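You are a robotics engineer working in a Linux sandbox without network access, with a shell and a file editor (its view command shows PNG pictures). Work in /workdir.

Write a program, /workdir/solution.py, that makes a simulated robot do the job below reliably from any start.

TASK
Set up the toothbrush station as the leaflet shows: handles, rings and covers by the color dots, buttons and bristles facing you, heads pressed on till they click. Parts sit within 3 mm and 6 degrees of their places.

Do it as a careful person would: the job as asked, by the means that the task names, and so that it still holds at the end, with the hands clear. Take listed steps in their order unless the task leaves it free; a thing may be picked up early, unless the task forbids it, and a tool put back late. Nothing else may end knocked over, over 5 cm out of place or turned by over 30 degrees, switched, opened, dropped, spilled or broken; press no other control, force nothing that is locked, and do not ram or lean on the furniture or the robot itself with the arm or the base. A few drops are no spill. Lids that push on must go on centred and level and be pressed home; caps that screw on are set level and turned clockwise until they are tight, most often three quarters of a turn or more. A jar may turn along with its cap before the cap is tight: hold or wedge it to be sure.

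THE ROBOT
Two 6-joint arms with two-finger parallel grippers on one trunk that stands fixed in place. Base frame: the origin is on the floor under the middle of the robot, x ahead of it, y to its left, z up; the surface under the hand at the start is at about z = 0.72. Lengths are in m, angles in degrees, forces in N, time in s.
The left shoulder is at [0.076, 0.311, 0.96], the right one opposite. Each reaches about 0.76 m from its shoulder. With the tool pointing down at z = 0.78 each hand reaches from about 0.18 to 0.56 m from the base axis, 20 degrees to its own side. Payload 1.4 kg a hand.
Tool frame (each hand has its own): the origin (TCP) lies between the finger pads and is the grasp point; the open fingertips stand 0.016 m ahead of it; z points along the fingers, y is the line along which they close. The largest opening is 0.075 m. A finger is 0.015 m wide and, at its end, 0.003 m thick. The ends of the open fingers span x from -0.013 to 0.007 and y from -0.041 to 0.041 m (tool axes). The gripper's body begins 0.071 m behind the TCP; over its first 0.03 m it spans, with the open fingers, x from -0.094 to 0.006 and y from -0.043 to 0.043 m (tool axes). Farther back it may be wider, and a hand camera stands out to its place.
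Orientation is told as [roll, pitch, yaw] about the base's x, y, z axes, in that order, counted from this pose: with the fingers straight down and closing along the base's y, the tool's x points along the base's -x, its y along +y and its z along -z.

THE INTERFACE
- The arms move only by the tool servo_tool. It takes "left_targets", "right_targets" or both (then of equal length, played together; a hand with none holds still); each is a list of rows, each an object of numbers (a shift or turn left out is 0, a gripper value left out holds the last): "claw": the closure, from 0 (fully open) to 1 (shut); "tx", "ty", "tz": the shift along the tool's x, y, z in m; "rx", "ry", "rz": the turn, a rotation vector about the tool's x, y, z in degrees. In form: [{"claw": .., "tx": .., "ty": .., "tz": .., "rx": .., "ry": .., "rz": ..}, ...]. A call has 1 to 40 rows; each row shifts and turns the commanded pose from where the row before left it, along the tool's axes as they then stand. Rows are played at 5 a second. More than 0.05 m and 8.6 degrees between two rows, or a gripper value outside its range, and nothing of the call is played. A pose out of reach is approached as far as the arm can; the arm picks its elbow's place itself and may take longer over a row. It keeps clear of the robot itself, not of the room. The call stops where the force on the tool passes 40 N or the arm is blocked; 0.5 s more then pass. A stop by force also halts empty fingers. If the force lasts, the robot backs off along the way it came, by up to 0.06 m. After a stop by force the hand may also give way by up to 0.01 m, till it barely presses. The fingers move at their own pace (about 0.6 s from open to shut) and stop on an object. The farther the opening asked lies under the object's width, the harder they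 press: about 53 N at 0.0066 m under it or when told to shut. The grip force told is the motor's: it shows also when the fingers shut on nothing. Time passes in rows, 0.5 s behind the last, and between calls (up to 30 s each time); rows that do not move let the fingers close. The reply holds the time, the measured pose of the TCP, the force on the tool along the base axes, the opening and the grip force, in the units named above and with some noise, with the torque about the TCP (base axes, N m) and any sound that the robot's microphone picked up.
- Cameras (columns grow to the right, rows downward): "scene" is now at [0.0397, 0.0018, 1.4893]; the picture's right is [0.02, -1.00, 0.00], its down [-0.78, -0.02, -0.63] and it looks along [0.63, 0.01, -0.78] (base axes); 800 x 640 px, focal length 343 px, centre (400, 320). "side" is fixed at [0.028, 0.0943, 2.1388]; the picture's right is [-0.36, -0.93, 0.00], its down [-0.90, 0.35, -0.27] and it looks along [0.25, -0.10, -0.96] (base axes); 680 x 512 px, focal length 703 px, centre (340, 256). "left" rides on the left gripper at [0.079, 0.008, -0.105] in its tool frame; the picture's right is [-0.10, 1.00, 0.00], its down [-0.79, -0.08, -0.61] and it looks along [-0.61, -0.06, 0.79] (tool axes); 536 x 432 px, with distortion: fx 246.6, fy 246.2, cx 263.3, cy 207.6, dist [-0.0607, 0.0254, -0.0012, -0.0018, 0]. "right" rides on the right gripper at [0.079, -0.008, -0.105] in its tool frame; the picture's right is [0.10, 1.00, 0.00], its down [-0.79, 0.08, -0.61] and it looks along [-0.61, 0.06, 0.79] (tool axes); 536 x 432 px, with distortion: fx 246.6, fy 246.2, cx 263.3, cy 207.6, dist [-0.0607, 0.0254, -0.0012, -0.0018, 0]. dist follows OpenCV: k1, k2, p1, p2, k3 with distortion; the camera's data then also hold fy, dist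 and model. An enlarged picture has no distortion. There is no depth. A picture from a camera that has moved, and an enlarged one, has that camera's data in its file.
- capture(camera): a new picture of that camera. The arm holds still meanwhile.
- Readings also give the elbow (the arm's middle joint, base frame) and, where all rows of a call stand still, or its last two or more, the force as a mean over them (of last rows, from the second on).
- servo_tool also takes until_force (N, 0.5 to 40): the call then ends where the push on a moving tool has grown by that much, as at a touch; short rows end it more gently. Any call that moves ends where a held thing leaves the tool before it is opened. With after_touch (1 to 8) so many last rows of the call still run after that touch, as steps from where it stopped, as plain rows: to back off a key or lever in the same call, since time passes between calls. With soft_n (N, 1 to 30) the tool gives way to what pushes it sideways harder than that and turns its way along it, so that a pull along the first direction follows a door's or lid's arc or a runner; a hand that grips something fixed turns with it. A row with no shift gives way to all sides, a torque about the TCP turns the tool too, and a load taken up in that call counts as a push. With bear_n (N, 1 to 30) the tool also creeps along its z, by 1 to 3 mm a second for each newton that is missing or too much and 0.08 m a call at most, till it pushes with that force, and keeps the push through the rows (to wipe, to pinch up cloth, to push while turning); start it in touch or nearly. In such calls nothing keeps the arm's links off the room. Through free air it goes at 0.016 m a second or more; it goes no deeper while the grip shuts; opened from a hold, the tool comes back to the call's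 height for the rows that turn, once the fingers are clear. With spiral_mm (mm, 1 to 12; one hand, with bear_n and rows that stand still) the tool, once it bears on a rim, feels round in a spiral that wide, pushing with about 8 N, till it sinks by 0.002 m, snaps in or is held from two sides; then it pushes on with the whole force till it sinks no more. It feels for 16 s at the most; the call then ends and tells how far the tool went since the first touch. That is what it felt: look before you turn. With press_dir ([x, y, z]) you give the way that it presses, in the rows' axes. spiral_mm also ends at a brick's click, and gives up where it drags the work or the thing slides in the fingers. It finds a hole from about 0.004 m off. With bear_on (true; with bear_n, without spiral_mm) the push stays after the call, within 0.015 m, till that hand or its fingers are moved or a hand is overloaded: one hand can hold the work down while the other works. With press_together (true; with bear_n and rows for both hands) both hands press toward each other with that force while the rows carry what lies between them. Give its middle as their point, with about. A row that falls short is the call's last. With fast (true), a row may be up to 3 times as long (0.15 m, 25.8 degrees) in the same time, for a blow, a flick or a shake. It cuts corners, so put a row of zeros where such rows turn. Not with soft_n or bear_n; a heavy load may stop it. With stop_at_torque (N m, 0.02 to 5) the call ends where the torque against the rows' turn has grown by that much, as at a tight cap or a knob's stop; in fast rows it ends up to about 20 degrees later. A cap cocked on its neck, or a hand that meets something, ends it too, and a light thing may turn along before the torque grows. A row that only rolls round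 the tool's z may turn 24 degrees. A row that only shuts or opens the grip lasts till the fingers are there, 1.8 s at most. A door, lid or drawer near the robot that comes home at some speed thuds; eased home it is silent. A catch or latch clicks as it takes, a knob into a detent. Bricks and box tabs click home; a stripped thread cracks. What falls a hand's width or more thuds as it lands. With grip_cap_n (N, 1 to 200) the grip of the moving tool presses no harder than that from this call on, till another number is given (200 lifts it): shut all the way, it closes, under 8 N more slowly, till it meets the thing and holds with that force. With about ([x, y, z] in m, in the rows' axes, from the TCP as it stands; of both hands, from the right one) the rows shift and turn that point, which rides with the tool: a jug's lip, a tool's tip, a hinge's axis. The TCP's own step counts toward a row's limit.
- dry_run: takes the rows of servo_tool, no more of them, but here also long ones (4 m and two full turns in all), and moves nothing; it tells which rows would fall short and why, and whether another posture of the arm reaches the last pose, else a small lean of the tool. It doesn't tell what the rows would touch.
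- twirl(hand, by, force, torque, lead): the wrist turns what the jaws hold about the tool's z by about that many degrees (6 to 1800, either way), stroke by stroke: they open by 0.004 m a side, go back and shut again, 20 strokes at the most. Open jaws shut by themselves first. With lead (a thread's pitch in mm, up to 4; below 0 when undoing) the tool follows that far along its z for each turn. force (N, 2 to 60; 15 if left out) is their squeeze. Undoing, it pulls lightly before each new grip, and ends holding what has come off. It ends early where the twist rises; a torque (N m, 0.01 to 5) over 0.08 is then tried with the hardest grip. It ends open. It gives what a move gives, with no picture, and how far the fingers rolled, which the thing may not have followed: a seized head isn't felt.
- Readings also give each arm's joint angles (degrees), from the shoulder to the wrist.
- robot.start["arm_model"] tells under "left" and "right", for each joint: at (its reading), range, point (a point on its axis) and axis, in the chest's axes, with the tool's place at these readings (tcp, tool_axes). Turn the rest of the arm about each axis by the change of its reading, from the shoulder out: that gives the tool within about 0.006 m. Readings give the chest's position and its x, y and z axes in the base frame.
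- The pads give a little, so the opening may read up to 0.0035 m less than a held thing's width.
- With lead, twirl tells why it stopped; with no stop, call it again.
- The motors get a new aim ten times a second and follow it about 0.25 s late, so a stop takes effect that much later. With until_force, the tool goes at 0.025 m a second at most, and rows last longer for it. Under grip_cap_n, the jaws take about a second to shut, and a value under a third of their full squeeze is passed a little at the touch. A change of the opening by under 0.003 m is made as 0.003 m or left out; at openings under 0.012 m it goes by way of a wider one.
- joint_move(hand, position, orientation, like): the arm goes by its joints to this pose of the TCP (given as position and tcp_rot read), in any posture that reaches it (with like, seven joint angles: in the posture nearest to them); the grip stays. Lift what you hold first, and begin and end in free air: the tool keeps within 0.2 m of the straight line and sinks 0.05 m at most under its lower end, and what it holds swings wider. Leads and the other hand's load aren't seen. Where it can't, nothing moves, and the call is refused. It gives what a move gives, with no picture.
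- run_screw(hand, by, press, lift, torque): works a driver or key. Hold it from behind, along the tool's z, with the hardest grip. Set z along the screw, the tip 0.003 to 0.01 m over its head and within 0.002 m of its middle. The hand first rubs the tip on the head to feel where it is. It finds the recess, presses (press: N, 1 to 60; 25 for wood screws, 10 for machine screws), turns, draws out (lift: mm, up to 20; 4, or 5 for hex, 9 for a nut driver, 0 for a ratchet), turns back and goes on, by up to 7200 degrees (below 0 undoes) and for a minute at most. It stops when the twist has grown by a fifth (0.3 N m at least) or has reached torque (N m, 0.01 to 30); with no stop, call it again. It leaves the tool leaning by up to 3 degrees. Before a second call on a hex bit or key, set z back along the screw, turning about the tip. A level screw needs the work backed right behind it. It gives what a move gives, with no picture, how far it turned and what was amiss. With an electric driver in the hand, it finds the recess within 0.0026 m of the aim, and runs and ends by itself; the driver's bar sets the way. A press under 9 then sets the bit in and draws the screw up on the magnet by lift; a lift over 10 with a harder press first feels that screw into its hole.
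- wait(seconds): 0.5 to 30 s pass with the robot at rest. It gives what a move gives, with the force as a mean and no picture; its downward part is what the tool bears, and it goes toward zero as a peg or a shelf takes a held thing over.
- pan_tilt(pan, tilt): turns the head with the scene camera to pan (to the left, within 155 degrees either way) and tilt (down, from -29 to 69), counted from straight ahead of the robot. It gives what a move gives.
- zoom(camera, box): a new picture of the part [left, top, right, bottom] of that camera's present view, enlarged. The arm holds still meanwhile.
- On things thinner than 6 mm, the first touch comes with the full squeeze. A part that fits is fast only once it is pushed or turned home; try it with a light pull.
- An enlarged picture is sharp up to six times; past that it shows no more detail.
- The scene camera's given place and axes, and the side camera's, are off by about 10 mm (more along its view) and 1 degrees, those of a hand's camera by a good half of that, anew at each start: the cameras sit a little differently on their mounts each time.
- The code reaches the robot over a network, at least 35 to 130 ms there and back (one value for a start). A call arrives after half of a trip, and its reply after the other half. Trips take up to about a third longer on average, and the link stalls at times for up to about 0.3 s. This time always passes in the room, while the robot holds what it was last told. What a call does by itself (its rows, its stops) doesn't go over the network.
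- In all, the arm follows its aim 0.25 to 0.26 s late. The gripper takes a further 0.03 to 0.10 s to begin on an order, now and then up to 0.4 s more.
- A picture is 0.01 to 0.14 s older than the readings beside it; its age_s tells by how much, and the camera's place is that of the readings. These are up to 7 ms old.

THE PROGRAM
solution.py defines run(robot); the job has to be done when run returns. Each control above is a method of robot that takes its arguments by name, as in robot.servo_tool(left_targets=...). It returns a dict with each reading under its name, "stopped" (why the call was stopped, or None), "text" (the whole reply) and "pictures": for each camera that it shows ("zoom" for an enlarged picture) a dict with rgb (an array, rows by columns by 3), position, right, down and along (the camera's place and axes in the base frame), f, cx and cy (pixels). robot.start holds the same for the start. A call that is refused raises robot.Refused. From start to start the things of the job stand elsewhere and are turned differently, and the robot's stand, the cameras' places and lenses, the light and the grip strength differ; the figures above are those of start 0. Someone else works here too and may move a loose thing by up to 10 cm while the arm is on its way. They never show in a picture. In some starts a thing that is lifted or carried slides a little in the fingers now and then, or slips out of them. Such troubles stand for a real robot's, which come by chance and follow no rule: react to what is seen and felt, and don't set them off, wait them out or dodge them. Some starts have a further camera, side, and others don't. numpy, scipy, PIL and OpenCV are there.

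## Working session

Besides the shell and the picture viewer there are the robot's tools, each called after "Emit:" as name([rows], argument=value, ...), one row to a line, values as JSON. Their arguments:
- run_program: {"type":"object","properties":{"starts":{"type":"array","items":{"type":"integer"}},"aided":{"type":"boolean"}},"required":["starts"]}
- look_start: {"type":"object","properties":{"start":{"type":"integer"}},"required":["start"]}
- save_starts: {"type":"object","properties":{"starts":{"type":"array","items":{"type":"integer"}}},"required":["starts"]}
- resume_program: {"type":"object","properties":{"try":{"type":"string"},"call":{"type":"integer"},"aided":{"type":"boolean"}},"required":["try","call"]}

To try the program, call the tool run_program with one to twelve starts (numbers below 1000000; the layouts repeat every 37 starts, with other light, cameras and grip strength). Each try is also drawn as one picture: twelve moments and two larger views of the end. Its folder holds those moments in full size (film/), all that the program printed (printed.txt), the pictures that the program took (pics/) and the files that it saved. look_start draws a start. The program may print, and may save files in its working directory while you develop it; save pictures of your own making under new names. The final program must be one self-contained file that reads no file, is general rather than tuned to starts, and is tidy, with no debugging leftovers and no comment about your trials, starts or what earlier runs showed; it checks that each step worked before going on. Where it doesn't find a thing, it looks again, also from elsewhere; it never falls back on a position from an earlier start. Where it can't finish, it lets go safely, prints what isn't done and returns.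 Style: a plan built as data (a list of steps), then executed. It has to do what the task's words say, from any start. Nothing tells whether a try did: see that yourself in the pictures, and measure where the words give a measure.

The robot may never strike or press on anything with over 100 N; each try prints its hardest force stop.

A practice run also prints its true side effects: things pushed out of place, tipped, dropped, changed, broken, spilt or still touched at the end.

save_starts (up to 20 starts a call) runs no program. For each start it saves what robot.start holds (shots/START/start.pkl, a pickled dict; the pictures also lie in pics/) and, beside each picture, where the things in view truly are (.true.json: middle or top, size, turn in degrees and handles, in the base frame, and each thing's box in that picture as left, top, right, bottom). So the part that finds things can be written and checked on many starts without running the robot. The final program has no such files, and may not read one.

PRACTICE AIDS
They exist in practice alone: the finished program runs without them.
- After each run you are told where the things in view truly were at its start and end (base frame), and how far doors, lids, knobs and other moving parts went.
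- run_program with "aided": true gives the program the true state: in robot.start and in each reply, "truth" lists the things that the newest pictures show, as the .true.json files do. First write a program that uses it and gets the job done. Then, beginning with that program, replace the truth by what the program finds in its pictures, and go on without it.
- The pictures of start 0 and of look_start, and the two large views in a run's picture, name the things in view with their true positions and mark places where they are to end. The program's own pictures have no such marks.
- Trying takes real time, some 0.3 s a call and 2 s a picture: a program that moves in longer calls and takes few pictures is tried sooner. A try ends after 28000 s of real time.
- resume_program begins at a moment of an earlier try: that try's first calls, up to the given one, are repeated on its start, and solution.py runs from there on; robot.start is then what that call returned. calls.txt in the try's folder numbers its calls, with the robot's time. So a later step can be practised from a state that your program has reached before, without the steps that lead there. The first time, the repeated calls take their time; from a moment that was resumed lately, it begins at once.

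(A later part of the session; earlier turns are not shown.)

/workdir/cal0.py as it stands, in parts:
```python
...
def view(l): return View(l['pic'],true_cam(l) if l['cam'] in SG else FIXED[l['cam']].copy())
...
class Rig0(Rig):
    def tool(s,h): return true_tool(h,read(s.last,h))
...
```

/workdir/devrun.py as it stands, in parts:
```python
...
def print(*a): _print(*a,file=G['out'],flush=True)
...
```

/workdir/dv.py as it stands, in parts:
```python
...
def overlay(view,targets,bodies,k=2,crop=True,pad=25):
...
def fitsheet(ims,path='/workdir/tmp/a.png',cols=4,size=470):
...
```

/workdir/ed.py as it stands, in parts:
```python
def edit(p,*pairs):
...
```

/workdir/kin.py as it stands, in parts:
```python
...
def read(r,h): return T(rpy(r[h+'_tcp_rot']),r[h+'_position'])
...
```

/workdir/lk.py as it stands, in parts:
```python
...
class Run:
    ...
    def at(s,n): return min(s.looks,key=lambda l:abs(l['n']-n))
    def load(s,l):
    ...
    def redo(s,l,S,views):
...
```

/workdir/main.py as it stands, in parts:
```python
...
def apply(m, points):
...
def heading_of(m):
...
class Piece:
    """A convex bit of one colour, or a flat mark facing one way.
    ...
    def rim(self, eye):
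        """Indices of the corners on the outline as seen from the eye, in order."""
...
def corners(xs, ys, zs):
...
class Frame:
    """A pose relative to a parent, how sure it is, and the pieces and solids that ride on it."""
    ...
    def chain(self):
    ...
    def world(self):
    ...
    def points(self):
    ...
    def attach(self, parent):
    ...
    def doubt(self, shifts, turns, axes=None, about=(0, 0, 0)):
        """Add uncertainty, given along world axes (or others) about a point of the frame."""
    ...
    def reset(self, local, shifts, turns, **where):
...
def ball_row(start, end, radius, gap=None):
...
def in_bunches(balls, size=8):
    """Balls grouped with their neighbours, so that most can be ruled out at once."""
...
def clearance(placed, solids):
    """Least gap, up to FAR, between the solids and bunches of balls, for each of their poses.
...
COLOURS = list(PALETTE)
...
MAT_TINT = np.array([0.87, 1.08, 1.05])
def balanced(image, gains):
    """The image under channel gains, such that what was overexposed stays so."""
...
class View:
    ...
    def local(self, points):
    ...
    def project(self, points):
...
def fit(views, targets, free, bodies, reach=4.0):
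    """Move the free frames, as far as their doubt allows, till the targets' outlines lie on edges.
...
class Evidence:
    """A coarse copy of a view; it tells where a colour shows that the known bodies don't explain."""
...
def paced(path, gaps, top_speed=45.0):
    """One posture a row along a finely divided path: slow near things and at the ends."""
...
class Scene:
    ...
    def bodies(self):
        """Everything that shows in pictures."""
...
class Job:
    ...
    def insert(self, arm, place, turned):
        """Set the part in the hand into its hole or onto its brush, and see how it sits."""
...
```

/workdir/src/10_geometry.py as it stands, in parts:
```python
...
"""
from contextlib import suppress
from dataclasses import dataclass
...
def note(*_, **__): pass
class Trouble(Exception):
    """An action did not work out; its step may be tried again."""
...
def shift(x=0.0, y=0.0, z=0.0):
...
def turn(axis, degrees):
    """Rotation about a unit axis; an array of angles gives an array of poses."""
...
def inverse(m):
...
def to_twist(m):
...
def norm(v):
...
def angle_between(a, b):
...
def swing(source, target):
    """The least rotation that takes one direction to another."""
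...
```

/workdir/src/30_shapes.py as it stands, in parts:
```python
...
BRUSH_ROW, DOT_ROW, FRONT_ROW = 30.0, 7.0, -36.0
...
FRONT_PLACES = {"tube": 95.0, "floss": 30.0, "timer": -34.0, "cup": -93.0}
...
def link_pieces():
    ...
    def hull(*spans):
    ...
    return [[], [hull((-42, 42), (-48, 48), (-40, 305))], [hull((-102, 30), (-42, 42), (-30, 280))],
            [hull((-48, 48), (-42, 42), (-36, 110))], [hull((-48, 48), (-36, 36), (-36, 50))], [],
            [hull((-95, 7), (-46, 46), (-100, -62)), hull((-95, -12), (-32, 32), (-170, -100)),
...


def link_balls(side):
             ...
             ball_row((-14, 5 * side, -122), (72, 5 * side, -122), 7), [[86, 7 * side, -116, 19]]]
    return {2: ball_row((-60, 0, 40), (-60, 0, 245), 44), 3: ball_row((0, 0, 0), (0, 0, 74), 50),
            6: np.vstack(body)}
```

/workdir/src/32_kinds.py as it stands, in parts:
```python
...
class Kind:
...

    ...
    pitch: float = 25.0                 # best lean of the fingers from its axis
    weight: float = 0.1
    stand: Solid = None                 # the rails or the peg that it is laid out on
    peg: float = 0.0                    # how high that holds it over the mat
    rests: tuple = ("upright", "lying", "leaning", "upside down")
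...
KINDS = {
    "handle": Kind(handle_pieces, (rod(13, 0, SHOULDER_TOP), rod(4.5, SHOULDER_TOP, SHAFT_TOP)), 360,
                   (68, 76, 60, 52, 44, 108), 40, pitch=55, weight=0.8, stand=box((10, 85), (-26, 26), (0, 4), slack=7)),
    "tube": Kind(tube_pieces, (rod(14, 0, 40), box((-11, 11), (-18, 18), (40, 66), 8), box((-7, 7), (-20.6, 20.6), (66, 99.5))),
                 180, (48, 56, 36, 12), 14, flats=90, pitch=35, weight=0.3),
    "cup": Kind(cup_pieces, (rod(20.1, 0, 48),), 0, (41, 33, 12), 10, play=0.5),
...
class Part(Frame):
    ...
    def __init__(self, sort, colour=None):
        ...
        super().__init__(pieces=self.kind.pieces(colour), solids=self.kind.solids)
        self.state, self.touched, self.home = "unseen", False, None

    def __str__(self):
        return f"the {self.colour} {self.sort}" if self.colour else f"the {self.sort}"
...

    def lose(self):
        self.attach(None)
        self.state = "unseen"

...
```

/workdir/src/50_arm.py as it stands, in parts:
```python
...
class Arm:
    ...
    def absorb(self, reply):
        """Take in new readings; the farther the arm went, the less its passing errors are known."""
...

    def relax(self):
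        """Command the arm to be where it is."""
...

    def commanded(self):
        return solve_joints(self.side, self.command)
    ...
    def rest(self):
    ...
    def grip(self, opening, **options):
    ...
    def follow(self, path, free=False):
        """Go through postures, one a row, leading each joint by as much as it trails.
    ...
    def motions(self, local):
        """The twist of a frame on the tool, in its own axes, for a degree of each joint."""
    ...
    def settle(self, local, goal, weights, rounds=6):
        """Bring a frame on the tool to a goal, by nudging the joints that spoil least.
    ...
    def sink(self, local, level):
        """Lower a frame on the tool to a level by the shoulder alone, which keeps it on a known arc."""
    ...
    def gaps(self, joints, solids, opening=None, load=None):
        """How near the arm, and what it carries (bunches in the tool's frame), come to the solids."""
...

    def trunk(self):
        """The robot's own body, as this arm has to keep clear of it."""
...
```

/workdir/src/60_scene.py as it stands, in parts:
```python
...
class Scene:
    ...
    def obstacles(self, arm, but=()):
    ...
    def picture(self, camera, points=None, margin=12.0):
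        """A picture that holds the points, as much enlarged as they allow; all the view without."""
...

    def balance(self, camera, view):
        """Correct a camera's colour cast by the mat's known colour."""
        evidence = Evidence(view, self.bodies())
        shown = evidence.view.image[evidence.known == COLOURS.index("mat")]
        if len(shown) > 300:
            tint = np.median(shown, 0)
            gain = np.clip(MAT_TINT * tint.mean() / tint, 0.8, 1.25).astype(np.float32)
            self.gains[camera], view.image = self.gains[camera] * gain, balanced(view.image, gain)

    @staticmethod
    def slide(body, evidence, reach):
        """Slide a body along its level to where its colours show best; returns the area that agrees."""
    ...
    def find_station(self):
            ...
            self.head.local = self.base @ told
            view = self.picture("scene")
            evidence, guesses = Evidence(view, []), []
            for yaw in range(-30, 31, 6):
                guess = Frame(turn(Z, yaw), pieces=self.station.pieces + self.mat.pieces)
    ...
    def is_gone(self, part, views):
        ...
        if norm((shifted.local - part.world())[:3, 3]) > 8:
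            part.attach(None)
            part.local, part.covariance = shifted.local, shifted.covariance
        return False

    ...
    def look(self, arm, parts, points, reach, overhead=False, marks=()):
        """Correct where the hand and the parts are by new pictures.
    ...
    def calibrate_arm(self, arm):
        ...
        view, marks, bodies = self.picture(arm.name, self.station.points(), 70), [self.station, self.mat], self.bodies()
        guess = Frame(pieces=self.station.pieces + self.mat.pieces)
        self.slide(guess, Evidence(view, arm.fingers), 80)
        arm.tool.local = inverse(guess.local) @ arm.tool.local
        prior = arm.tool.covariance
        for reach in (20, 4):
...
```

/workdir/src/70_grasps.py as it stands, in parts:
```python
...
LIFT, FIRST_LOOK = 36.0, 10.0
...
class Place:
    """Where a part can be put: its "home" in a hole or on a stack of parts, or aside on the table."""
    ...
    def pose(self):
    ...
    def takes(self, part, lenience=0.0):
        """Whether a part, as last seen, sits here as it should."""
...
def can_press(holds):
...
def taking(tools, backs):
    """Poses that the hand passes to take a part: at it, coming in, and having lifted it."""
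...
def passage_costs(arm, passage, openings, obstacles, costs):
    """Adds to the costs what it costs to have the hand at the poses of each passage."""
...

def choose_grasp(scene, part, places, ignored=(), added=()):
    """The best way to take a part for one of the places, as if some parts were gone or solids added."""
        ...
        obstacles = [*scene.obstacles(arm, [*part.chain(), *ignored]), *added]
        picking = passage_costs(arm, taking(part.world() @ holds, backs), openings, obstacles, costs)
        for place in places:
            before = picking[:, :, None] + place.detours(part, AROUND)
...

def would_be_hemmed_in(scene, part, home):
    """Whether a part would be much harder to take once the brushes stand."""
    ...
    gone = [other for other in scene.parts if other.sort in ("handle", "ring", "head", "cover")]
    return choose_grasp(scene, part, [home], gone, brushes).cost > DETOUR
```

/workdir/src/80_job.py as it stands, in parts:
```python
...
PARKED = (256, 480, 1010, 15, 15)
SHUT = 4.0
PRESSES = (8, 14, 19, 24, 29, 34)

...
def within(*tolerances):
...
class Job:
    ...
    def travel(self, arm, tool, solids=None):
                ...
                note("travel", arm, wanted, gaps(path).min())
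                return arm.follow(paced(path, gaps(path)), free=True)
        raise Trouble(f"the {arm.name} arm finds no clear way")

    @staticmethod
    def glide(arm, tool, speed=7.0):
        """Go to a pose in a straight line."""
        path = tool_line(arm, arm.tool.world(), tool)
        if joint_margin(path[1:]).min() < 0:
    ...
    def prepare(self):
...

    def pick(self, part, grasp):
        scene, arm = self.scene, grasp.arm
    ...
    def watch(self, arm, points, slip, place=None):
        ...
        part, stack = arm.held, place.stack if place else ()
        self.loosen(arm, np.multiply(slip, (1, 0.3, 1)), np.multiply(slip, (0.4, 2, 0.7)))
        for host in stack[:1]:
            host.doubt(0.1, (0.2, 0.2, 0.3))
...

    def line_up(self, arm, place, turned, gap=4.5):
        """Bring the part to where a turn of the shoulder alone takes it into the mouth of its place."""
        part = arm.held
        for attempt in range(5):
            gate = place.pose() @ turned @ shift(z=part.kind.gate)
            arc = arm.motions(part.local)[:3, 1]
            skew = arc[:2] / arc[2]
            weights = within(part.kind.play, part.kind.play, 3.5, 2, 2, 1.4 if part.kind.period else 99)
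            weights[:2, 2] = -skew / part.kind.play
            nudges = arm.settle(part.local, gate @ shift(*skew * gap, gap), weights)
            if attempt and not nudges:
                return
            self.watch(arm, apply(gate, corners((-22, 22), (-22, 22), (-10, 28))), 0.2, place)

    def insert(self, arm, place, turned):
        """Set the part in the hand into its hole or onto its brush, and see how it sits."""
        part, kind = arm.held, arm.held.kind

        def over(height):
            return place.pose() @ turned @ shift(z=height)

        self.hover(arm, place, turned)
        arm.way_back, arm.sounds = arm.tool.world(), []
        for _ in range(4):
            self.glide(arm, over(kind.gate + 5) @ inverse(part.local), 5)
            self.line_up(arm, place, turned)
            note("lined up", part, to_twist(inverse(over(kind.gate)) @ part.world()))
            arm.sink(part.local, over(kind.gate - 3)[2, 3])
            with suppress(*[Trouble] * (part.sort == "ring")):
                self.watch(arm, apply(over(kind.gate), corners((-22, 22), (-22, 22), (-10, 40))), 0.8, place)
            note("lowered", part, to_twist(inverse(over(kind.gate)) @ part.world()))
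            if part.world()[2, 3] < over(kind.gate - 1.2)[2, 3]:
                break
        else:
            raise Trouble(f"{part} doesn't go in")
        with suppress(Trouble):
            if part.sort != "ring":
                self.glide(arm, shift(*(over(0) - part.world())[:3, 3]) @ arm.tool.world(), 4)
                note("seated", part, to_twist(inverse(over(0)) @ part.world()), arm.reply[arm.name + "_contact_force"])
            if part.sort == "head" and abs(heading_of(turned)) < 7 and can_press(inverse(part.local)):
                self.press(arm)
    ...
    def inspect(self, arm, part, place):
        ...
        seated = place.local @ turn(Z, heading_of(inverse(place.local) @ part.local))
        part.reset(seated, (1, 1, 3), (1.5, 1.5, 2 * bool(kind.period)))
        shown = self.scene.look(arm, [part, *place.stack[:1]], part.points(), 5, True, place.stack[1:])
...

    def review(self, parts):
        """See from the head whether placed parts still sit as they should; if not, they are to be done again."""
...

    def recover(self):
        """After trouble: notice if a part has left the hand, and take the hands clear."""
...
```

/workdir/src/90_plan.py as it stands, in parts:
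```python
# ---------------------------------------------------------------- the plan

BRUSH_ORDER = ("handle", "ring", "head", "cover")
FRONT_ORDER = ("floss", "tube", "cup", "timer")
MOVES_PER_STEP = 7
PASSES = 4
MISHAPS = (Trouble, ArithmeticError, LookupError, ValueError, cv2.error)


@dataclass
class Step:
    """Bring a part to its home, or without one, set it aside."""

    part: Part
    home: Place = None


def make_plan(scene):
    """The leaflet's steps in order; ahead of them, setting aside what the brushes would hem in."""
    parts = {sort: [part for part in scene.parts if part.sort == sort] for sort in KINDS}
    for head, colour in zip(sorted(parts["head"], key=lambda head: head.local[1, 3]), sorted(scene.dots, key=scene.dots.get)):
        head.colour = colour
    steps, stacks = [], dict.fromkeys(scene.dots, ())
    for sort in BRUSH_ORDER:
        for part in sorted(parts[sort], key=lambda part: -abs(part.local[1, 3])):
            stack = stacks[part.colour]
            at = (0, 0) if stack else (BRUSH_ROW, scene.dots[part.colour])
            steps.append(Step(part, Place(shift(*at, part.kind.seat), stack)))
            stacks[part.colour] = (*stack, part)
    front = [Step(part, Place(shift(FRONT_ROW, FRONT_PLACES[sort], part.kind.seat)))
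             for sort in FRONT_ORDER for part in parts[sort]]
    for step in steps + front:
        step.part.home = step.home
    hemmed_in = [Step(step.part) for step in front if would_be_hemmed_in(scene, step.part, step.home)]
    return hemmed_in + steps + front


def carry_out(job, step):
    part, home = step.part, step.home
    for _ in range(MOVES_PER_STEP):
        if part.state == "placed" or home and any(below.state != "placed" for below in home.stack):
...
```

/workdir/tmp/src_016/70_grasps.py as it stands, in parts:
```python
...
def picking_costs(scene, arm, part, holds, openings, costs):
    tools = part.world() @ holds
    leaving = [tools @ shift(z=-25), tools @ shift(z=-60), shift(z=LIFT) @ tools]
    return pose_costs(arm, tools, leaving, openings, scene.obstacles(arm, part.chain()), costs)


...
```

```bash
cd /workdir && cat > tmp/ht.py <<'E'
import pickle,sys,glob
for d in sorted(glob.glob('/workdir/runs/'+sys.argv[1]+'*')):
    try: L=pickle.load(open(d+'/looks.pkl','rb'))
    except OSError: continue
    seen={}
    for l in L:
        for k,t in l['truth'].items():
            if 'brush head' in k and t['centre'][2]>.85: seen.setdefault((k,round(t['centre'][1],2)),{})[t['n']]=(t['yaw'],t['tilt'],t['centre'][2])
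    print(d[-11:],{k:list(v.items())[-1] for k,v in seen.items()})
names=set(k for l in L for k in l['truth']); print(names)
E
python tmp/ht.py 018 | cut -c1-700; python lg.py 018_start1 28 75 | grep -v settle | tail -8 | cut -c1-170
```

```text
/018_start1 {}
018_start10 {}
/018_start2 {}
/018_start3 {}
/018_start4 {}
/018_start5 {}
/018_start6 {}
/018_start7 {}
{'small toothpaste tube', 'blue toothbrush handle', 'blue bristle cover', 'green toothbrush handle', 'yellow toothbrush handle', 'pink toothbrush handle', 'green name ring', 'yellow name ring', 'red sand timer', 'teal rinse cup', 'pink name ring', 'purple floss case', 'green bristle cover', 'blue name ring', 'yellow bristle cover', 'pink bristle cover'}
 52 95s travel left 28 31.0
 54 104s look green handle 0.92/332 | tool [0.0 0.0 0.0 0.0 0.0 0.0] green handle [0.2 0.3 0.0 0.2 -0.1 0.3]
 55 106s travel left 28 18.0
 65 121s look green handle 0.91/429 | tool [1.7 -1.4 1.6 0.2 0.0 -0.9] green handle [-0.9 -1.1 0.0 0.7 0.0 -0.5]
 67 121s GRASP green handle left cost 2.8 pitch 40 side -45 z 70 open 40 cpu 31
 68 122s travel left 28 21.6
 71 128s look green handle 0.81/388 | tool [1.2 1.2 0.7 -0.2 -0.1 0.2] green handle [-1.0 -2.1 1.1 0.1 0.2 0.0]
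 74 134s look st 0.99/65 green handle 0.88/344 | tool [0.6 -0.3 -0.1 0.0 0.0 0.0] green handle [0.9 0.7 -0.1 0.2 -0.0 0.0]
```

```bash
cd /workdir && python lg.py 018_start1 92 112 | grep -v settle | cut -c1-170; grep -a -h "brush head" runs/01[2-6]*/log.txt runs/01[2-6]*/printed.txt 2>/dev/null | cut -c1-160 | tail -8
```

```text
 94 159s look st 0.98/1326 green handle 0.84/124 | tool [0.1 0.0 -0.1 0.0 0.0 0.1] green handle [0.0 -0.0 -0.0 -0.0 0.0 0.0]
 94 159s lined up green handle [2.1 -2.3 6.2 -1.2 0.1 0.5]
 97 161s look st 0.99/1266 green handle 0.84/89 | tool [0.1 0.5 -0.1 -0.1 -0.0 -0.0] green handle [0.6 -0.4 -0.2 -0.2 -0.4 -0.0]
 97 161s lowered green handle [-0.2 0.2 -2.1 -0.6 0.6 0.4]
 98 164s seated green handle [1.4 1.2 1.2 -0.8 0.3 0.6] [-0.7, 0.9, -1.3]
 104 172s look st 1.00/1342 green handle 0.77/437 | tool [-0.2 -0.0 -0.1 0.2 0.0 0.1] green handle [-0.5 0.4 0.1 0.4 0.4 0.1]
 104 172s placed green handle [-0.5 0.4 0.1 0.4 0.4 0.8]
 truth green toothbrush handle [0.337, 0.011, 0.813] -86.0 0
 104 172s == saved yellow handle
 106 172s GRASP yellow handle right cost 21.6 pitch 70 side -0 z 69 open 40 cpu 36
 106 172s travel left 28 22.3
 108 182s travel right 28 32.6
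 111 186s look yellow handle 0.88/433 | tool [-1.9 -0.9 2.8 0.2 -0.3 0.1] yellow handle [-0.9 -1.4 -0.3 -0.0 0.0 0.3]
```

```bash
cd /workdir && cat > tmp/yw.py <<'E'
import sys; sys.path.insert(0,'/workdir')
from lk import *
import main as m
m.note=lambda *a,**k:None
np.set_printoptions(precision=1,suppress=True,linewidth=200)
ims=[]
for run in '123467':
    R=Run('018_start'+run); txt=open(R.d+'/log.txt').read().split('\n'); out=[]
    for i,t in enumerate(txt):
        if 'placed' in t and 'handle' in t and 'truth' in txt[i+1]:
            n=int(t.split()[0]); tr=float(txt[i+1].split()[-2])+90; l=R.at(n); res=[]
            for sig in (0,4):
                job,S,views=R.load(l); p=S.parts[l['parts'][0]]; p.doubt(0,(0,0,sig)); R.redo(l,S,views); res.append((heading_of(p.world()),np.sqrt(p.covariance[5,5])))
            out.append('%.0f: %.1f %.1f±%.1f'%(tr,res[0][0],*res[1]))
            if abs(tr-res[1][0])>1.8 and len(ims)<4:
                b=apply(p.world(),corners((-15,-10),(-14,14),(60,95)))
                for v in views:
                    i2=overlay(v,[p],S.bodies(),crop=False); q=v.project(b); lo=np.maximum(q.min(0).astype(int)-10,0); hi=q.max(0).astype(int)+10; c=i2[lo[1]:hi[1],lo[0]:hi[0]]
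                    if c.size: ims.append(np.ascontiguousarray(c))
    print(run,' | '.join(out))
fitsheet(ims,cols=4,size=280)
E
python tmp/yw.py
```

```text
1 4: 0.9 0.9±0.6 | 1: -0.2 -0.0±0.6 | 1: 0.9 0.9±0.4 | 1: -0.1 -0.1±0.4
2 0: -0.1 -0.0±0.3 | 1: 0.7 0.7±0.3 | 0: 0.2 0.2±0.3 | 0: 0.6 0.6±0.3
3 0: 0.0 0.1±0.3 | 0: 0.4 0.4±0.4 | 0: -0.1 -0.1±0.3 | 0: 0.2 0.2±0.3
4 0: 0.2 0.3±0.4 | 11: 8.3 10.2±0.4 | 0: 0.9 0.9±0.4 | 0: 0.4 0.4±0.4 | 3: 3.1 3.2±0.4 | 2: -0.0 0.0±0.4
6 0: 0.0 0.0±0.3 | 0: 0.6 0.6±0.4 | 0: -0.4 -0.4±0.3 | 0: 0.2 0.2±0.3
7 0: 0.2 0.2±0.3 | 1: 0.7 0.7±0.4 | 1: 0.4 0.4±0.4 | 0: 0.8 0.8±0.4
```

View /workdir/tmp/a.png

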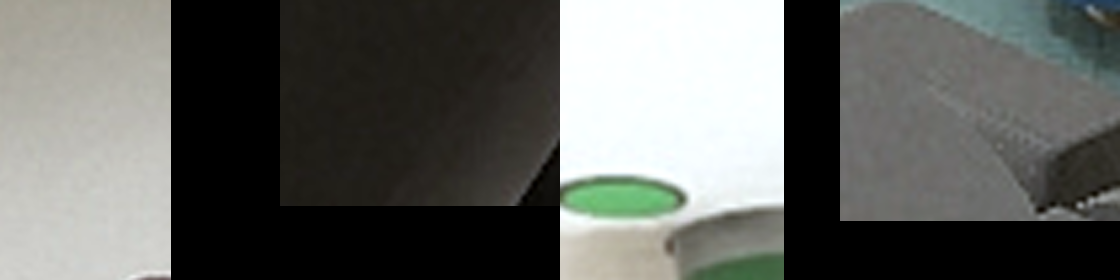

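```bash
cd /workdir && cat ed.py | head -20 && cat > tmp/e1.py <<'E'
import sys; sys.path.insert(0,'/workdir')
from ed import edit
edit('30_shapes.py',
("[hull((-48, 48), (-42, 42), (-36, 110))]","[hull((-96, 48), (-42, 42), (-36, 110))]"),
("""    return {2: ball_row((-60, 0, 40), (-60, 0, 245), 44), 3: ball_row((0, 0, 0), (0, 0, 74), 50),
            6: np.vstack(body)}""",
"""    wrist = [ball_row((0, 0, 0), (0, 0, 74), 50), ball_row((-45, 0, 68), (-72, 0, 68), 42, 15)]
    return {2: ball_row((-60, 0, 40), (-60, 0, 245), 44), 3: np.vstack(wrist), 6: np.vstack(body)}"""))
edit('32_kinds.py',
("""    weight: float = 0.1
""","""    weight: float = 0.1
    give: float = 0.0                   # share by which a newton of grip flattens it
"""),
("14, flats=90, pitch=35, weight=0.3)","13, flats=90, pitch=35, weight=0.3, give=0.01)"),
("""        self.state, self.touched, self.home = "unseen", False, None
""","""        self.state, self.touched, self.home = "unseen", False, None
        self.missed = []                # the hand's poses in the failed tries to take it
"""),
("""    def lose(self):
        self.attach(None)
""","""    def flatten(self, across=Y, force=0.0):
        \"\"\"Shape the model as a grip along one of its own directions does.\"\"\"
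        if self.kind.give:
            narrowing = np.eye(3) - self.kind.give * force * np.outer(across, across)
            self.pieces = [Piece(piece.colour, piece.points @ narrowing) for piece in self.kind.pieces(self.colour)]

    def lose(self):
        self.flatten()
        self.attach(None)
"""))
edit('50_arm.py',
(("    def relax(self):","    def commanded(self):"),'''    def relax(self, stopped=True):
        """Command the arm to be where it is.  A stop has done nearly that, should this be refused."""
        here = self.reading
        if stopped:
            self.command = here
        position, orientation, like = (self.reply[f"{self.name}_{key}"] for key in ("position", "tcp_rot", "joint angles"))
        with suppress(self.robot.Refused):
            self.absorb(self.robot.joint_move(hand=self.name, position=position, orientation=orientation, like=like))
            self.command = here

'''),
("""    def trunk(self):""",'''    def sight(self, tools, solids):
        """How near the solids come to the camera's line of sight to the fingers, for poses of the tool."""
        eye = self.camera.local[:3, 3]
        return clearance([(tools, in_bunches(ball_row(0.2 * eye, 0.85 * eye, 6)))], solids)

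    def trunk(self):'''))
edit('60_scene.py',
(("    def balance(self, camera, view):","    @staticmethod\n    def slide"),'''    def balance(self, camera, view):
        """Correct a camera's colour cast by the mat's known colour."""
        evidence = Evidence(view, self.bodies())
        shown = evidence.view.image[evidence.known == COLOURS.index("mat")]
        tint = np.median(shown, 0) if len(shown) > 300 else MAT_TINT
        gains = self.gains[camera] * MAT_TINT * tint.mean() / tint
        if tint[1] > 0.95 * tint[0]:
            gains = np.clip(gains / gains.mean(), 0.75, 1.33).astype(np.float32)
            self.gains[camera], view.image = gains, balanced(view.image, gains / self.gains[camera])

'''),
("""        guess = Frame(pieces=self.station.pieces + self.mat.pieces)
        self.slide(guess, Evidence(view, arm.fingers), 80)
""","""        guess = Frame(pieces=self.station.pieces + self.mat.pieces)
        self.balance(arm.name, view)
        self.slide(guess, Evidence(view, arm.fingers), 80)
"""),
("""            view = self.picture("scene")
            evidence, guesses""","""            view = self.picture("scene")
            self.balance("scene", view)
            evidence, guesses"""))
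edit('70_grasps.py',
("""        picking = passage_costs(arm, taking(part.world() @ holds, backs), openings, obstacles, costs)
""","""        tools = part.world() @ holds
        picking = passage_costs(arm, taking(tools, backs), openings, obstacles, costs)
        picking[np.isfinite(picking)] += doubt_costs(arm, part, tools[np.isfinite(picking)], obstacles)
"""),
("""def choose_grasp(""",'''def doubt_costs(arm, part, tools, obstacles):
    """The cost of taking a part where the camera can't see it, or in a way that has failed."""
    costs = 4.0 * (arm.sight(tools, obstacles) < 0)
    for missed in part.missed:
        costs += 2.5 * (angle_between(tools[:, :3, 0], missed[:3, 0]) + angle_between(tools[:, :3, 2], missed[:3, 2]) < 25)
    return costs


def choose_grasp('''))
edit('80_job.py',
("""                return arm.follow(paced(path, gaps(path)), free=True)
""","""                arm.follow(paced(path, gaps(path)), free=True)
                arm.relax(stopped=False)
                if abs(goal - arm.joints).max() > ASTRAY:
                    note("astray", goal - arm.joints)
                    arm.follow(np.linspace(arm.joints, goal, 5)[1:])
                return
"""),
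("""SHUT = 4.0
""","""ASTRAY = 1.4
SHUT = 4.0
"""),
(("    def pick(self, part, grasp):","    @staticmethod\n    def loosen"),'''    def grab(self, part, grasp):
        """Close the hand on a part."""
        scene, arm = self.scene, grasp.arm
        part.missed.append(part.world() @ grasp.hold)
        self.approach(part, grasp)
        arm.way_back = arm.tool.world()
        self.glide(arm, part.world() @ grasp.hold)
        part.doubt((1, 1, 0.2), 0.2)
        hidden = arm.sight(arm.tool.world()[None], scene.obstacles(arm, part.chain()))[0] < 2
        if not scene.look(arm, [part], part.points(), 4) and not hidden:
            part.lose()
            raise Trouble(f"{part} isn't between the fingers")
        arm.settle(np.eye(4), part.world() @ grasp.hold, within(1.6, 1, 0.3 * part.kind.bites[0] - 0.1, 2.5, 2.5, 2.5))
        arm.grip(0, grip_cap_n=part.kind.squeeze)
        arm.rest()
        note("gripped", part, arm.opening, arm.reply[arm.name + "_finger_force"])
        part.touched, self.misses = True, 0
        if arm.opening < SHUT:
            arm.grip(grasp.opening)
            part.lose()
            raise Trouble(f"the fingers shut on nothing instead of {part}")
        part.attach(arm.tool)
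        part.state, part.missed, arm.held = "held", [], part
        centre, axis = Z * grasp.hold[2, 3], part.local[:3, 2]
        centred = shift(*apply(part.local, centre) * (1, 0, 1)) @ swing(axis, axis * (1, 0, 1))
        part.reset(centred @ pose(part.local[:3, :3]) @ shift(*-centre), 0, 0)
        self.loosen(arm, 0, (3, 0, 5))

    def pick(self, part, grasp):
        arm = grasp.arm
        self.grab(part, grasp)
        arm.way_back = shift(z=LIFT) @ arm.tool.world()
        self.withdraw(arm)
        self.watch(arm, part.points(), 1.5)

'''),
("""        self.loosen(arm, np.multiply(slip, (1, 0.3, 1)), np.multiply(slip, (0.4, 2, 0.7)))
""","""        part.flatten(part.local[1, :3], arm.reply[arm.name + "_finger_force"])
        self.loosen(arm, np.multiply(slip, (1, 0.3, 1)), np.multiply(slip, (0.4, 2, 0.7)))
"""),
(("    def line_up(self","    @staticmethod\n    def press"),'''    def line_up(self, arm, place, turned, gap=4.5):
        """Bring the part to where a turn of the shoulder alone takes it into the mouth of its place."""
        part, play = arm.held, arm.held.kind.play
        for attempt in range(6):
            gate = place.pose() @ turned @ shift(z=part.kind.gate)
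            arc = arm.motions(part.local)[:3, 1]
            skew = arc[:2] / arc[2]
            goal = gate @ shift(*skew * gap, gap)
            weights = within(play, play, 3.5, 2, 2, 1.4 if part.kind.period else 99)
            weights[:2, 2] = -skew / play
            errors = weights @ to_twist(inverse(goal) @ part.world())
            if attempt == 5:
                return norm(errors) < 3
            if not attempt or norm(errors) > 12:
                self.glide(arm, goal @ inverse(part.local), 5)
                arm.relax(stopped=False)
            if not arm.settle(part.local, goal, weights) and attempt and norm(errors) < 3:
                return True
            self.watch(arm, apply(gate, corners((-22, 22), (-22, 22), (-10, 28))), 0.2, place)

    def enter(self, arm, place, turned):
        """Lower the part a little, and see whether it goes into the mouth or stops on the rim."""
        part = arm.held
        gate = place.pose() @ turned @ shift(z=part.kind.gate)
        note("lined up", part, to_twist(inverse(gate) @ part.world()))
        for depth in (3, 5):
            arm.sink(part.local, gate[2, 3] - depth)
            with suppress(*[Trouble] * (part.sort == "ring")):
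                self.watch(arm, apply(gate, corners((-22, 22), (-22, 22), (-10, 40))), 0.8, place)
            note("lowered", part, to_twist(inverse(gate) @ part.world()))
            sunk = gate[2, 3] - part.world()[2, 3]
            if part.sort == "ring" or not 1 < sunk < 2.2:
                break
        return sunk > (0.5 if part.sort == "ring" else 2.2)

    def seat(self, arm, place, turned):
        """Take the part all the way down; False if it sticks on the way.  A ring is left to drop."""
        part, target = arm.held, place.pose() @ turned
        if part.sort == "ring":
            return True
        with suppress(Trouble):
            self.glide(arm, shift(*(target - part.world())[:3, 3]) @ arm.tool.world(), 4)
            if part.sort == "cover":
                arm.settle(part.local, target, within(1, 1, 2, 3, 3, 99), 3)
        note("seated", part, to_twist(inverse(target) @ part.world()), arm.reply[arm.name + "_contact_force"])
        if part.world()[2, 3] - target[2, 3] > (SNAP_TRAVEL if part.sort == "head" else 0) + 7:
            self.glide(arm, shift(z=part.kind.gate + 8) @ target @ inverse(part.local), 5)
            self.watch(arm, part.points(), 3, place)
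            return False
        if part.sort == "head" and abs(heading_of(turned)) < 7 and can_press(inverse(part.local)):
            self.press(arm)
        return True

    def insert(self, arm, place, turned):
        """Set the part in the hand into its hole or onto its brush, and see how it sits."""
        part = arm.held
        self.hover(arm, place, turned)
        arm.way_back, arm.sounds = arm.tool.world(), []
        if not any(all(action(arm, place, turned) for action in (self.line_up, self.enter, self.seat)) for _ in range(4)):
            raise Trouble(f"{part} doesn't go in")
        self.let_go(arm)
        self.inspect(arm, part, place)

'''),
("PRESSES =","SNAP_TRAVEL = 7.0\nPRESSES ="),
("""        part.attach(None)
        part.state, arm.held = "loose", None
""","""        part.flatten()
        part.attach(None)
        part.state, arm.held = "loose", None
"""),
("(1.5, 1.5, 2 * bool(kind.period)))","(1.5, 1.5, 4 * bool(kind.period)))"),
(("    def review(self, parts):","    def recover(self):"),'''    def straighten(self, handle):
        """Turn a handle in its hole, with all that is on it, till it faces the robot."""
        grasp, home = choose_grasp(self.scene, handle, [handle.home]), handle.home.local
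        note("grasp", handle, grasp, None)
        if not np.isfinite(grasp.cost):
            raise Trouble(f"there is no way to turn {handle}")
        try:
            self.grab(handle, grasp)
            self.glide(grasp.arm, handle.world() @ turn(Z, -heading_of(handle.world())) @ inverse(handle.local), 3)
            grasp.arm.settle(handle.local, home, within(3, 3, 4, 3, 3, 1), 3)
        finally:
            if grasp.arm.held:
                self.let_go(grasp.arm)
            handle.state = "placed"
            handle.reset(home @ turn(Z, np.clip(heading_of(handle.local), -15, 15)), 0.3, 0.7)

    def review(self, part):
        """See from the head whether a placed part sits as it should; if not, it is to be done again.

        A handle can't have left its hole, but it may have turned.  Returns whether all is well.
        """
        scene, before = self.scene, part.local
        if part.sort == "handle":
            part.doubt(0.3, (0.5, 0.5, 5))
        else:
            part.doubt((1.5, 1.5, 1), (4, 4, 3 * bool(part.kind.period)), about=Z * part.kind.height / 2)
        share, _ = fit([scene.picture("scene", part.points())], [part], [part], scene.bodies(), 5)[part]
        note("review", part, share * 100, to_twist(inverse(part.home.local) @ part.local))
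        if part.sort == "handle":
            askew = heading_of(part.local if share > 0.4 else before)
            part.reset(part.home.local @ turn(Z, askew), 0.3, 0.7)
            return abs(askew) < MOST_ASKEW
        if share < 0.3:
            part.lose()
        elif not part.home.takes(part, 1.0):
            part.state = "loose"
        return part.state == "placed"

'''),
("ASTRAY = 1.4","ASTRAY, MOST_ASKEW = 1.4, 3.6"))
open('/workdir/src/90_plan.py','w').write('''# ---------------------------------------------------------------- the plan

BRUSH_ORDER = ("handle", "ring", "head", "cover")
FRONT_ORDER = ("floss", "tube", "cup", "timer")
MOVES_PER_STEP, CHECK_ROUNDS, PASSES = 7, 3, 3
MISHAPS = (Trouble, ArithmeticError, LookupError, ValueError, cv2.error)


@contextmanager
def attempt(job, subject):
    """Whatever goes wrong inside is told, and the hands are taken clear."""
    try:
        yield
    except MISHAPS as trouble:
        print(f"Working on {subject}: {trouble}.")
        note("trouble", trouble)
        job.recover()


@dataclass
class Move:
    """A step: bring a part to its home, or without one, set it aside."""

    part: Part
    home: Place = None

    def carry_out(self, job):
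        part, home = self.part, self.home
        for _ in range(MOVES_PER_STEP):
            if part.state == "placed" or home and any(below.state != "placed" for below in home.stack):
                return
            with attempt(job, part):
                if job.advance(part, home) and home is None:
                    return


@dataclass
class Check:
    """A step: with the hands clear, look the parts over and put right those that need it."""

    parts: list

    def carry_out(self, job):
        for rounds_left in reversed(range(CHECK_ROUNDS + 1)):
            clear_away(job)
            amiss = []
            with attempt(job, "the check"):
                amiss = [part for part in self.parts if part.state == "placed" and not job.review(part)]
            if not amiss or not rounds_left:
                return
            for part in amiss:
                if part.state == "placed":
                    with attempt(job, part):
                        job.straighten(part)
                Move(part, part.home).carry_out(job)


def clear_away(job):
    """Put down whatever is still held and take the hands clear."""
    for arm in job.scene.arms:
        for _ in range(3):
            with attempt(job, f"the {arm.name} hand"):
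                if arm.held:
                    job.put(arm)
                job.park(arm)


def assign_homes(scene, parts):
    """Handles go by their dots, and the rest of each brush onto its handle; the others have their holes."""
    heads = sorted(parts["head"], key=lambda head: head.local[1, 3])
    for head, colour in zip(heads, sorted(scene.dots, key=scene.dots.get)):
        head.colour = colour
    stacks = dict.fromkeys(scene.dots, ())
    for part in (part for sort in BRUSH_ORDER for part in parts[sort]):
        stack = stacks[part.colour]
        at = (0, 0) if stack else (BRUSH_ROW, scene.dots[part.colour])
        part.home, stacks[part.colour] = Place(shift(*at, part.kind.seat), stack), (*stack, part)
    for part in (part for sort in FRONT_ORDER for part in parts[sort]):
        part.home = Place(shift(FRONT_ROW, FRONT_PLACES[part.sort], part.kind.seat))


def make_plan(scene):
    """The leaflet's steps in order; ahead of them, setting aside what the brushes would hem in."""
    outer_first = sorted(scene.parts, key=lambda part: -abs(part.local[1, 3]))
    parts = {sort: [part for part in outer_first if part.sort == sort] for sort in KINDS}
    assign_homes(scene, parts)
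    front = [part for sort in FRONT_ORDER for part in parts[sort]]

    def moves(some):
        return [Move(part, part.home) for part in some]

    return [*(Move(part) for part in front if would_be_hemmed_in(scene, part)),
            *moves(parts["handle"]), Check(parts["handle"]),
            *moves(parts["ring"]),
            *moves(parts["head"]), Check(parts["handle"]),
            *moves(parts["cover"]), Check(parts["handle"] + parts["cover"]),
            *moves(front), Check(parts["handle"] + parts["cover"] + front)]


def run(robot):
    job = Job(robot)
    try:
        job.prepare()
    except Trouble as trouble:
        print(f"Nothing is done: {trouble}.")
        return
    plan = make_plan(job.scene)
    for _ in range(PASSES):
        for step in plan:
            step.carry_out(job)
        missing = [part for part in job.scene.parts if part.state != "placed"]
        if not missing:
            break
        plan = [step for step in plan[:-1] if isinstance(step, Move) and step.home] + plan[-1:]
    print(f"Not in place: {', '.join(map(str, missing))}." if missing else "The station is set up.")
''')
edit('70_grasps.py',("def would_be_hemmed_in(scene, part, home):","def would_be_hemmed_in(scene, part):"),("part, [home], gone, brushes)","part, [part.home], gone, brushes)"))
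edit('10_geometry.py',("from contextlib import suppress","from contextlib import contextmanager, suppress"))
E
python tmp/e1.py && python build.py && python -c "import main" && cat tmp/ps.py
```

```text
def edit(p,*pairs):
    p='/workdir/src/'+p if '/' not in p else p
    s=open(p).read()
    for a,b in pairs:
        if isinstance(a,tuple):
            assert s.count(a[0])==1,(p,a[0],s.count(a[0])); i=s.index(a[0]); j=s.index(a[1],i) if a[1] else len(s); s=s[:i]+b+s[j:]
        else:
            assert s.count(a)==1,(p,a,s.count(a)); s=s.replace(a,b)
    open(p,'w').write(s)
"""dev: planner-only simulation on true layouts (int) or synthetic ones (sN)"""
import sys,json,glob,pickle,time; sys.path.insert(0,'/workdir')
import main as m
from main import *
np.set_printoptions(suppress=True,linewidth=220,precision=0)
START=pickle.load(open('/workdir/shots/0/start.pkl','rb'))
import os; FLIP=int(os.environ.get('FLIP',0))
class Stub:
    Refused=KeyError; start=START
    def capture(s,camera): return {'pictures':{camera:START['pictures'][camera]}}
def layout(k):
    T={}
    for f in glob.glob(f'/workdir/shots/{k}/pics/*.true.json'):
        for t in json.load(open(f))['things']: T[t['name']]=t
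    g=np.array(T['green toothbrush handle']['centre'])*1e3; O=np.array([round((g[0]-.5)/50)*50+7,round((g[1]-341+20)/50)*50-20,762.])
    L={}
    for n,t in T.items():
        s=n.split()[-1].replace('case','floss')
        if s in('cover','tube','floss','timer','cup'):
            c=np.array(t['centre'])*1e3-O; L[(s,n.split()[0] if s=='cover' else None)]=(c,t['yaw']+90,t['tilt'])
    return O,L
def synthetic(seed):
    r=np.random.default_rng(seed); O,L=layout(int(r.integers(12))); O[0]=r.choice([307,357,407]); O[1]=r.choice([-70,-20,30]); return O,L
def build(O,L):
    J=Sim(Stub()); S=J.scene; S.stand_at(shift(*-O)); S.dots=dict(zip(BRUSH_COLOURS,BRUSH_PLACES)); hy=[232,180,-180,-232]
    for p in S.parts:
        p.state='loose'
        if p.sort=='handle': p.local=shift(-80,dict(green=341,pink=276,blue=-274,yellow=-340.5)[p.colour],-17)@turn(Y,90)
        elif p.sort=='ring': p.local=shift(172,dict(yellow=232,blue=180,pink=-180,green=-232)[p.colour],-22)
        elif p.sort=='head': p.local=shift(103,hy.pop(),-30)
        else:
            c,yaw,tilt=L[(p.sort,p.colour)]
            R=turn(Z,yaw+FLIP)@turn(Y,tilt) if tilt!=45 else turn(Y,45)
            p.local=shift(*c)@R@shift(z=-p.kind.height/2)
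    S.stands=[Frame(shift(*p.local[:2,3],MAT_Z),solids=[p.kind.stand]) for p in S.parts if p.kind.stand]
    for a in S.arms: J.jump(a,S.base@viewpoint(a,*PARKED))
    return J
class Sim(Job):
    def jump(s,arm,tool): arm.joints=arm.joints_for(tool); arm.refresh()
    def travel(s,arm,tool,solids=None):
        arm.follow=lambda path,free=False: (s.jump(arm,tool),s.stats.append(len(path)))
        t=time.process_time(); Job.travel(s,arm,tool,solids); s.rt+=time.process_time()-t
    stats=[]; rt=0
    def glide(s,arm,tool,speed=0): s.jump(arm,tool)
    def pick(s,part,g):
        a=g.arm; s.park(s.scene.other(a)); a.opening=g.opening; s.travel(a,part.world()@g.hold@shift(z=-standoff(part,g.hold)-FIRST_LOOK)); s.jump(a,part.world()@g.hold)
        a.opening=g.opening-SPARE_OPENING-1.5; part.attach(a.tool); part.state,a.held,part.touched,s.misses='held',part,True,0; s.jump(a,shift(z=LIFT)@a.tool.world())
        h=g.hold
        if g.cost>6: s.out+=f" {str(part)[4:].replace(' ','_')}[{a.name[0]} {g.cost:.0f} p{pitch_of(h):.0f} s{np.degrees(np.arctan2(-h[0,1],h[1,1])):.0f}]"
        s.worst=max(s.worst,g.cost); s.moves+=1
    def drop(s,a,place,turned):
        p=a.held; s.travel(a,shift(z=p.kind.hover)@place.pose()@turned@inverse(p.local)); s.jump(a,place.pose()@turned@inverse(p.local)); hold=inverse(p.local)
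        p.attach(place.host()); a.held=None; p.state='loose'; a.opening+=11; s.jump(a,a.tool.world()@shift(z=-standoff(p,hold))); return p,hold
    def insert(s,a,place,turned):
        p,hold=s.drop(a,place,turned)
        if (not p.kind.period or abs(wrap(heading_of(turned),p.kind.period))<1) and (p.sort!='head' or can_press(hold)): p.state='placed'
        else: s.out+='~'
    def lay_down(s,a,place,turned): s.drop(a,place,turned); s.out+=f'>{place.manner[0]}{place.pose()[:2,3]}'
    def recover(s): s.out+=' TROUBLE'
    def examine(s,p): pass
if __name__=='__main__':
  for k in sys.argv[1:]:
    O,L=synthetic(int(k[1:])) if k[0]=='s' else layout(int(k)); J=build(O,L); J.out=''; J.worst=J.moves=0; J.scene.overview=lambda *a,**k:[]; t=time.process_time()
    m.note=lambda tag,*a: tag=='travel' and a[1]<18 and setattr(J,'out',J.out+' (route %d %.0f)'%a[1:]); m.MOVES_PER_STEP=5; m.print=lambda *a:setattr(J,'out',J.out+' !'+a[0])
    for st in make_plan(J.scene): carry_out(J,st)
    print('==',k,O[:2],'moves',J.moves,'worst %.0f cpu %.0f routes %.0f'%(J.worst,time.process_time()-t,J.rt),'MISSING',[str(p) for p in J.scene.parts if p.state!='placed']); print(J.out,flush=True)
```

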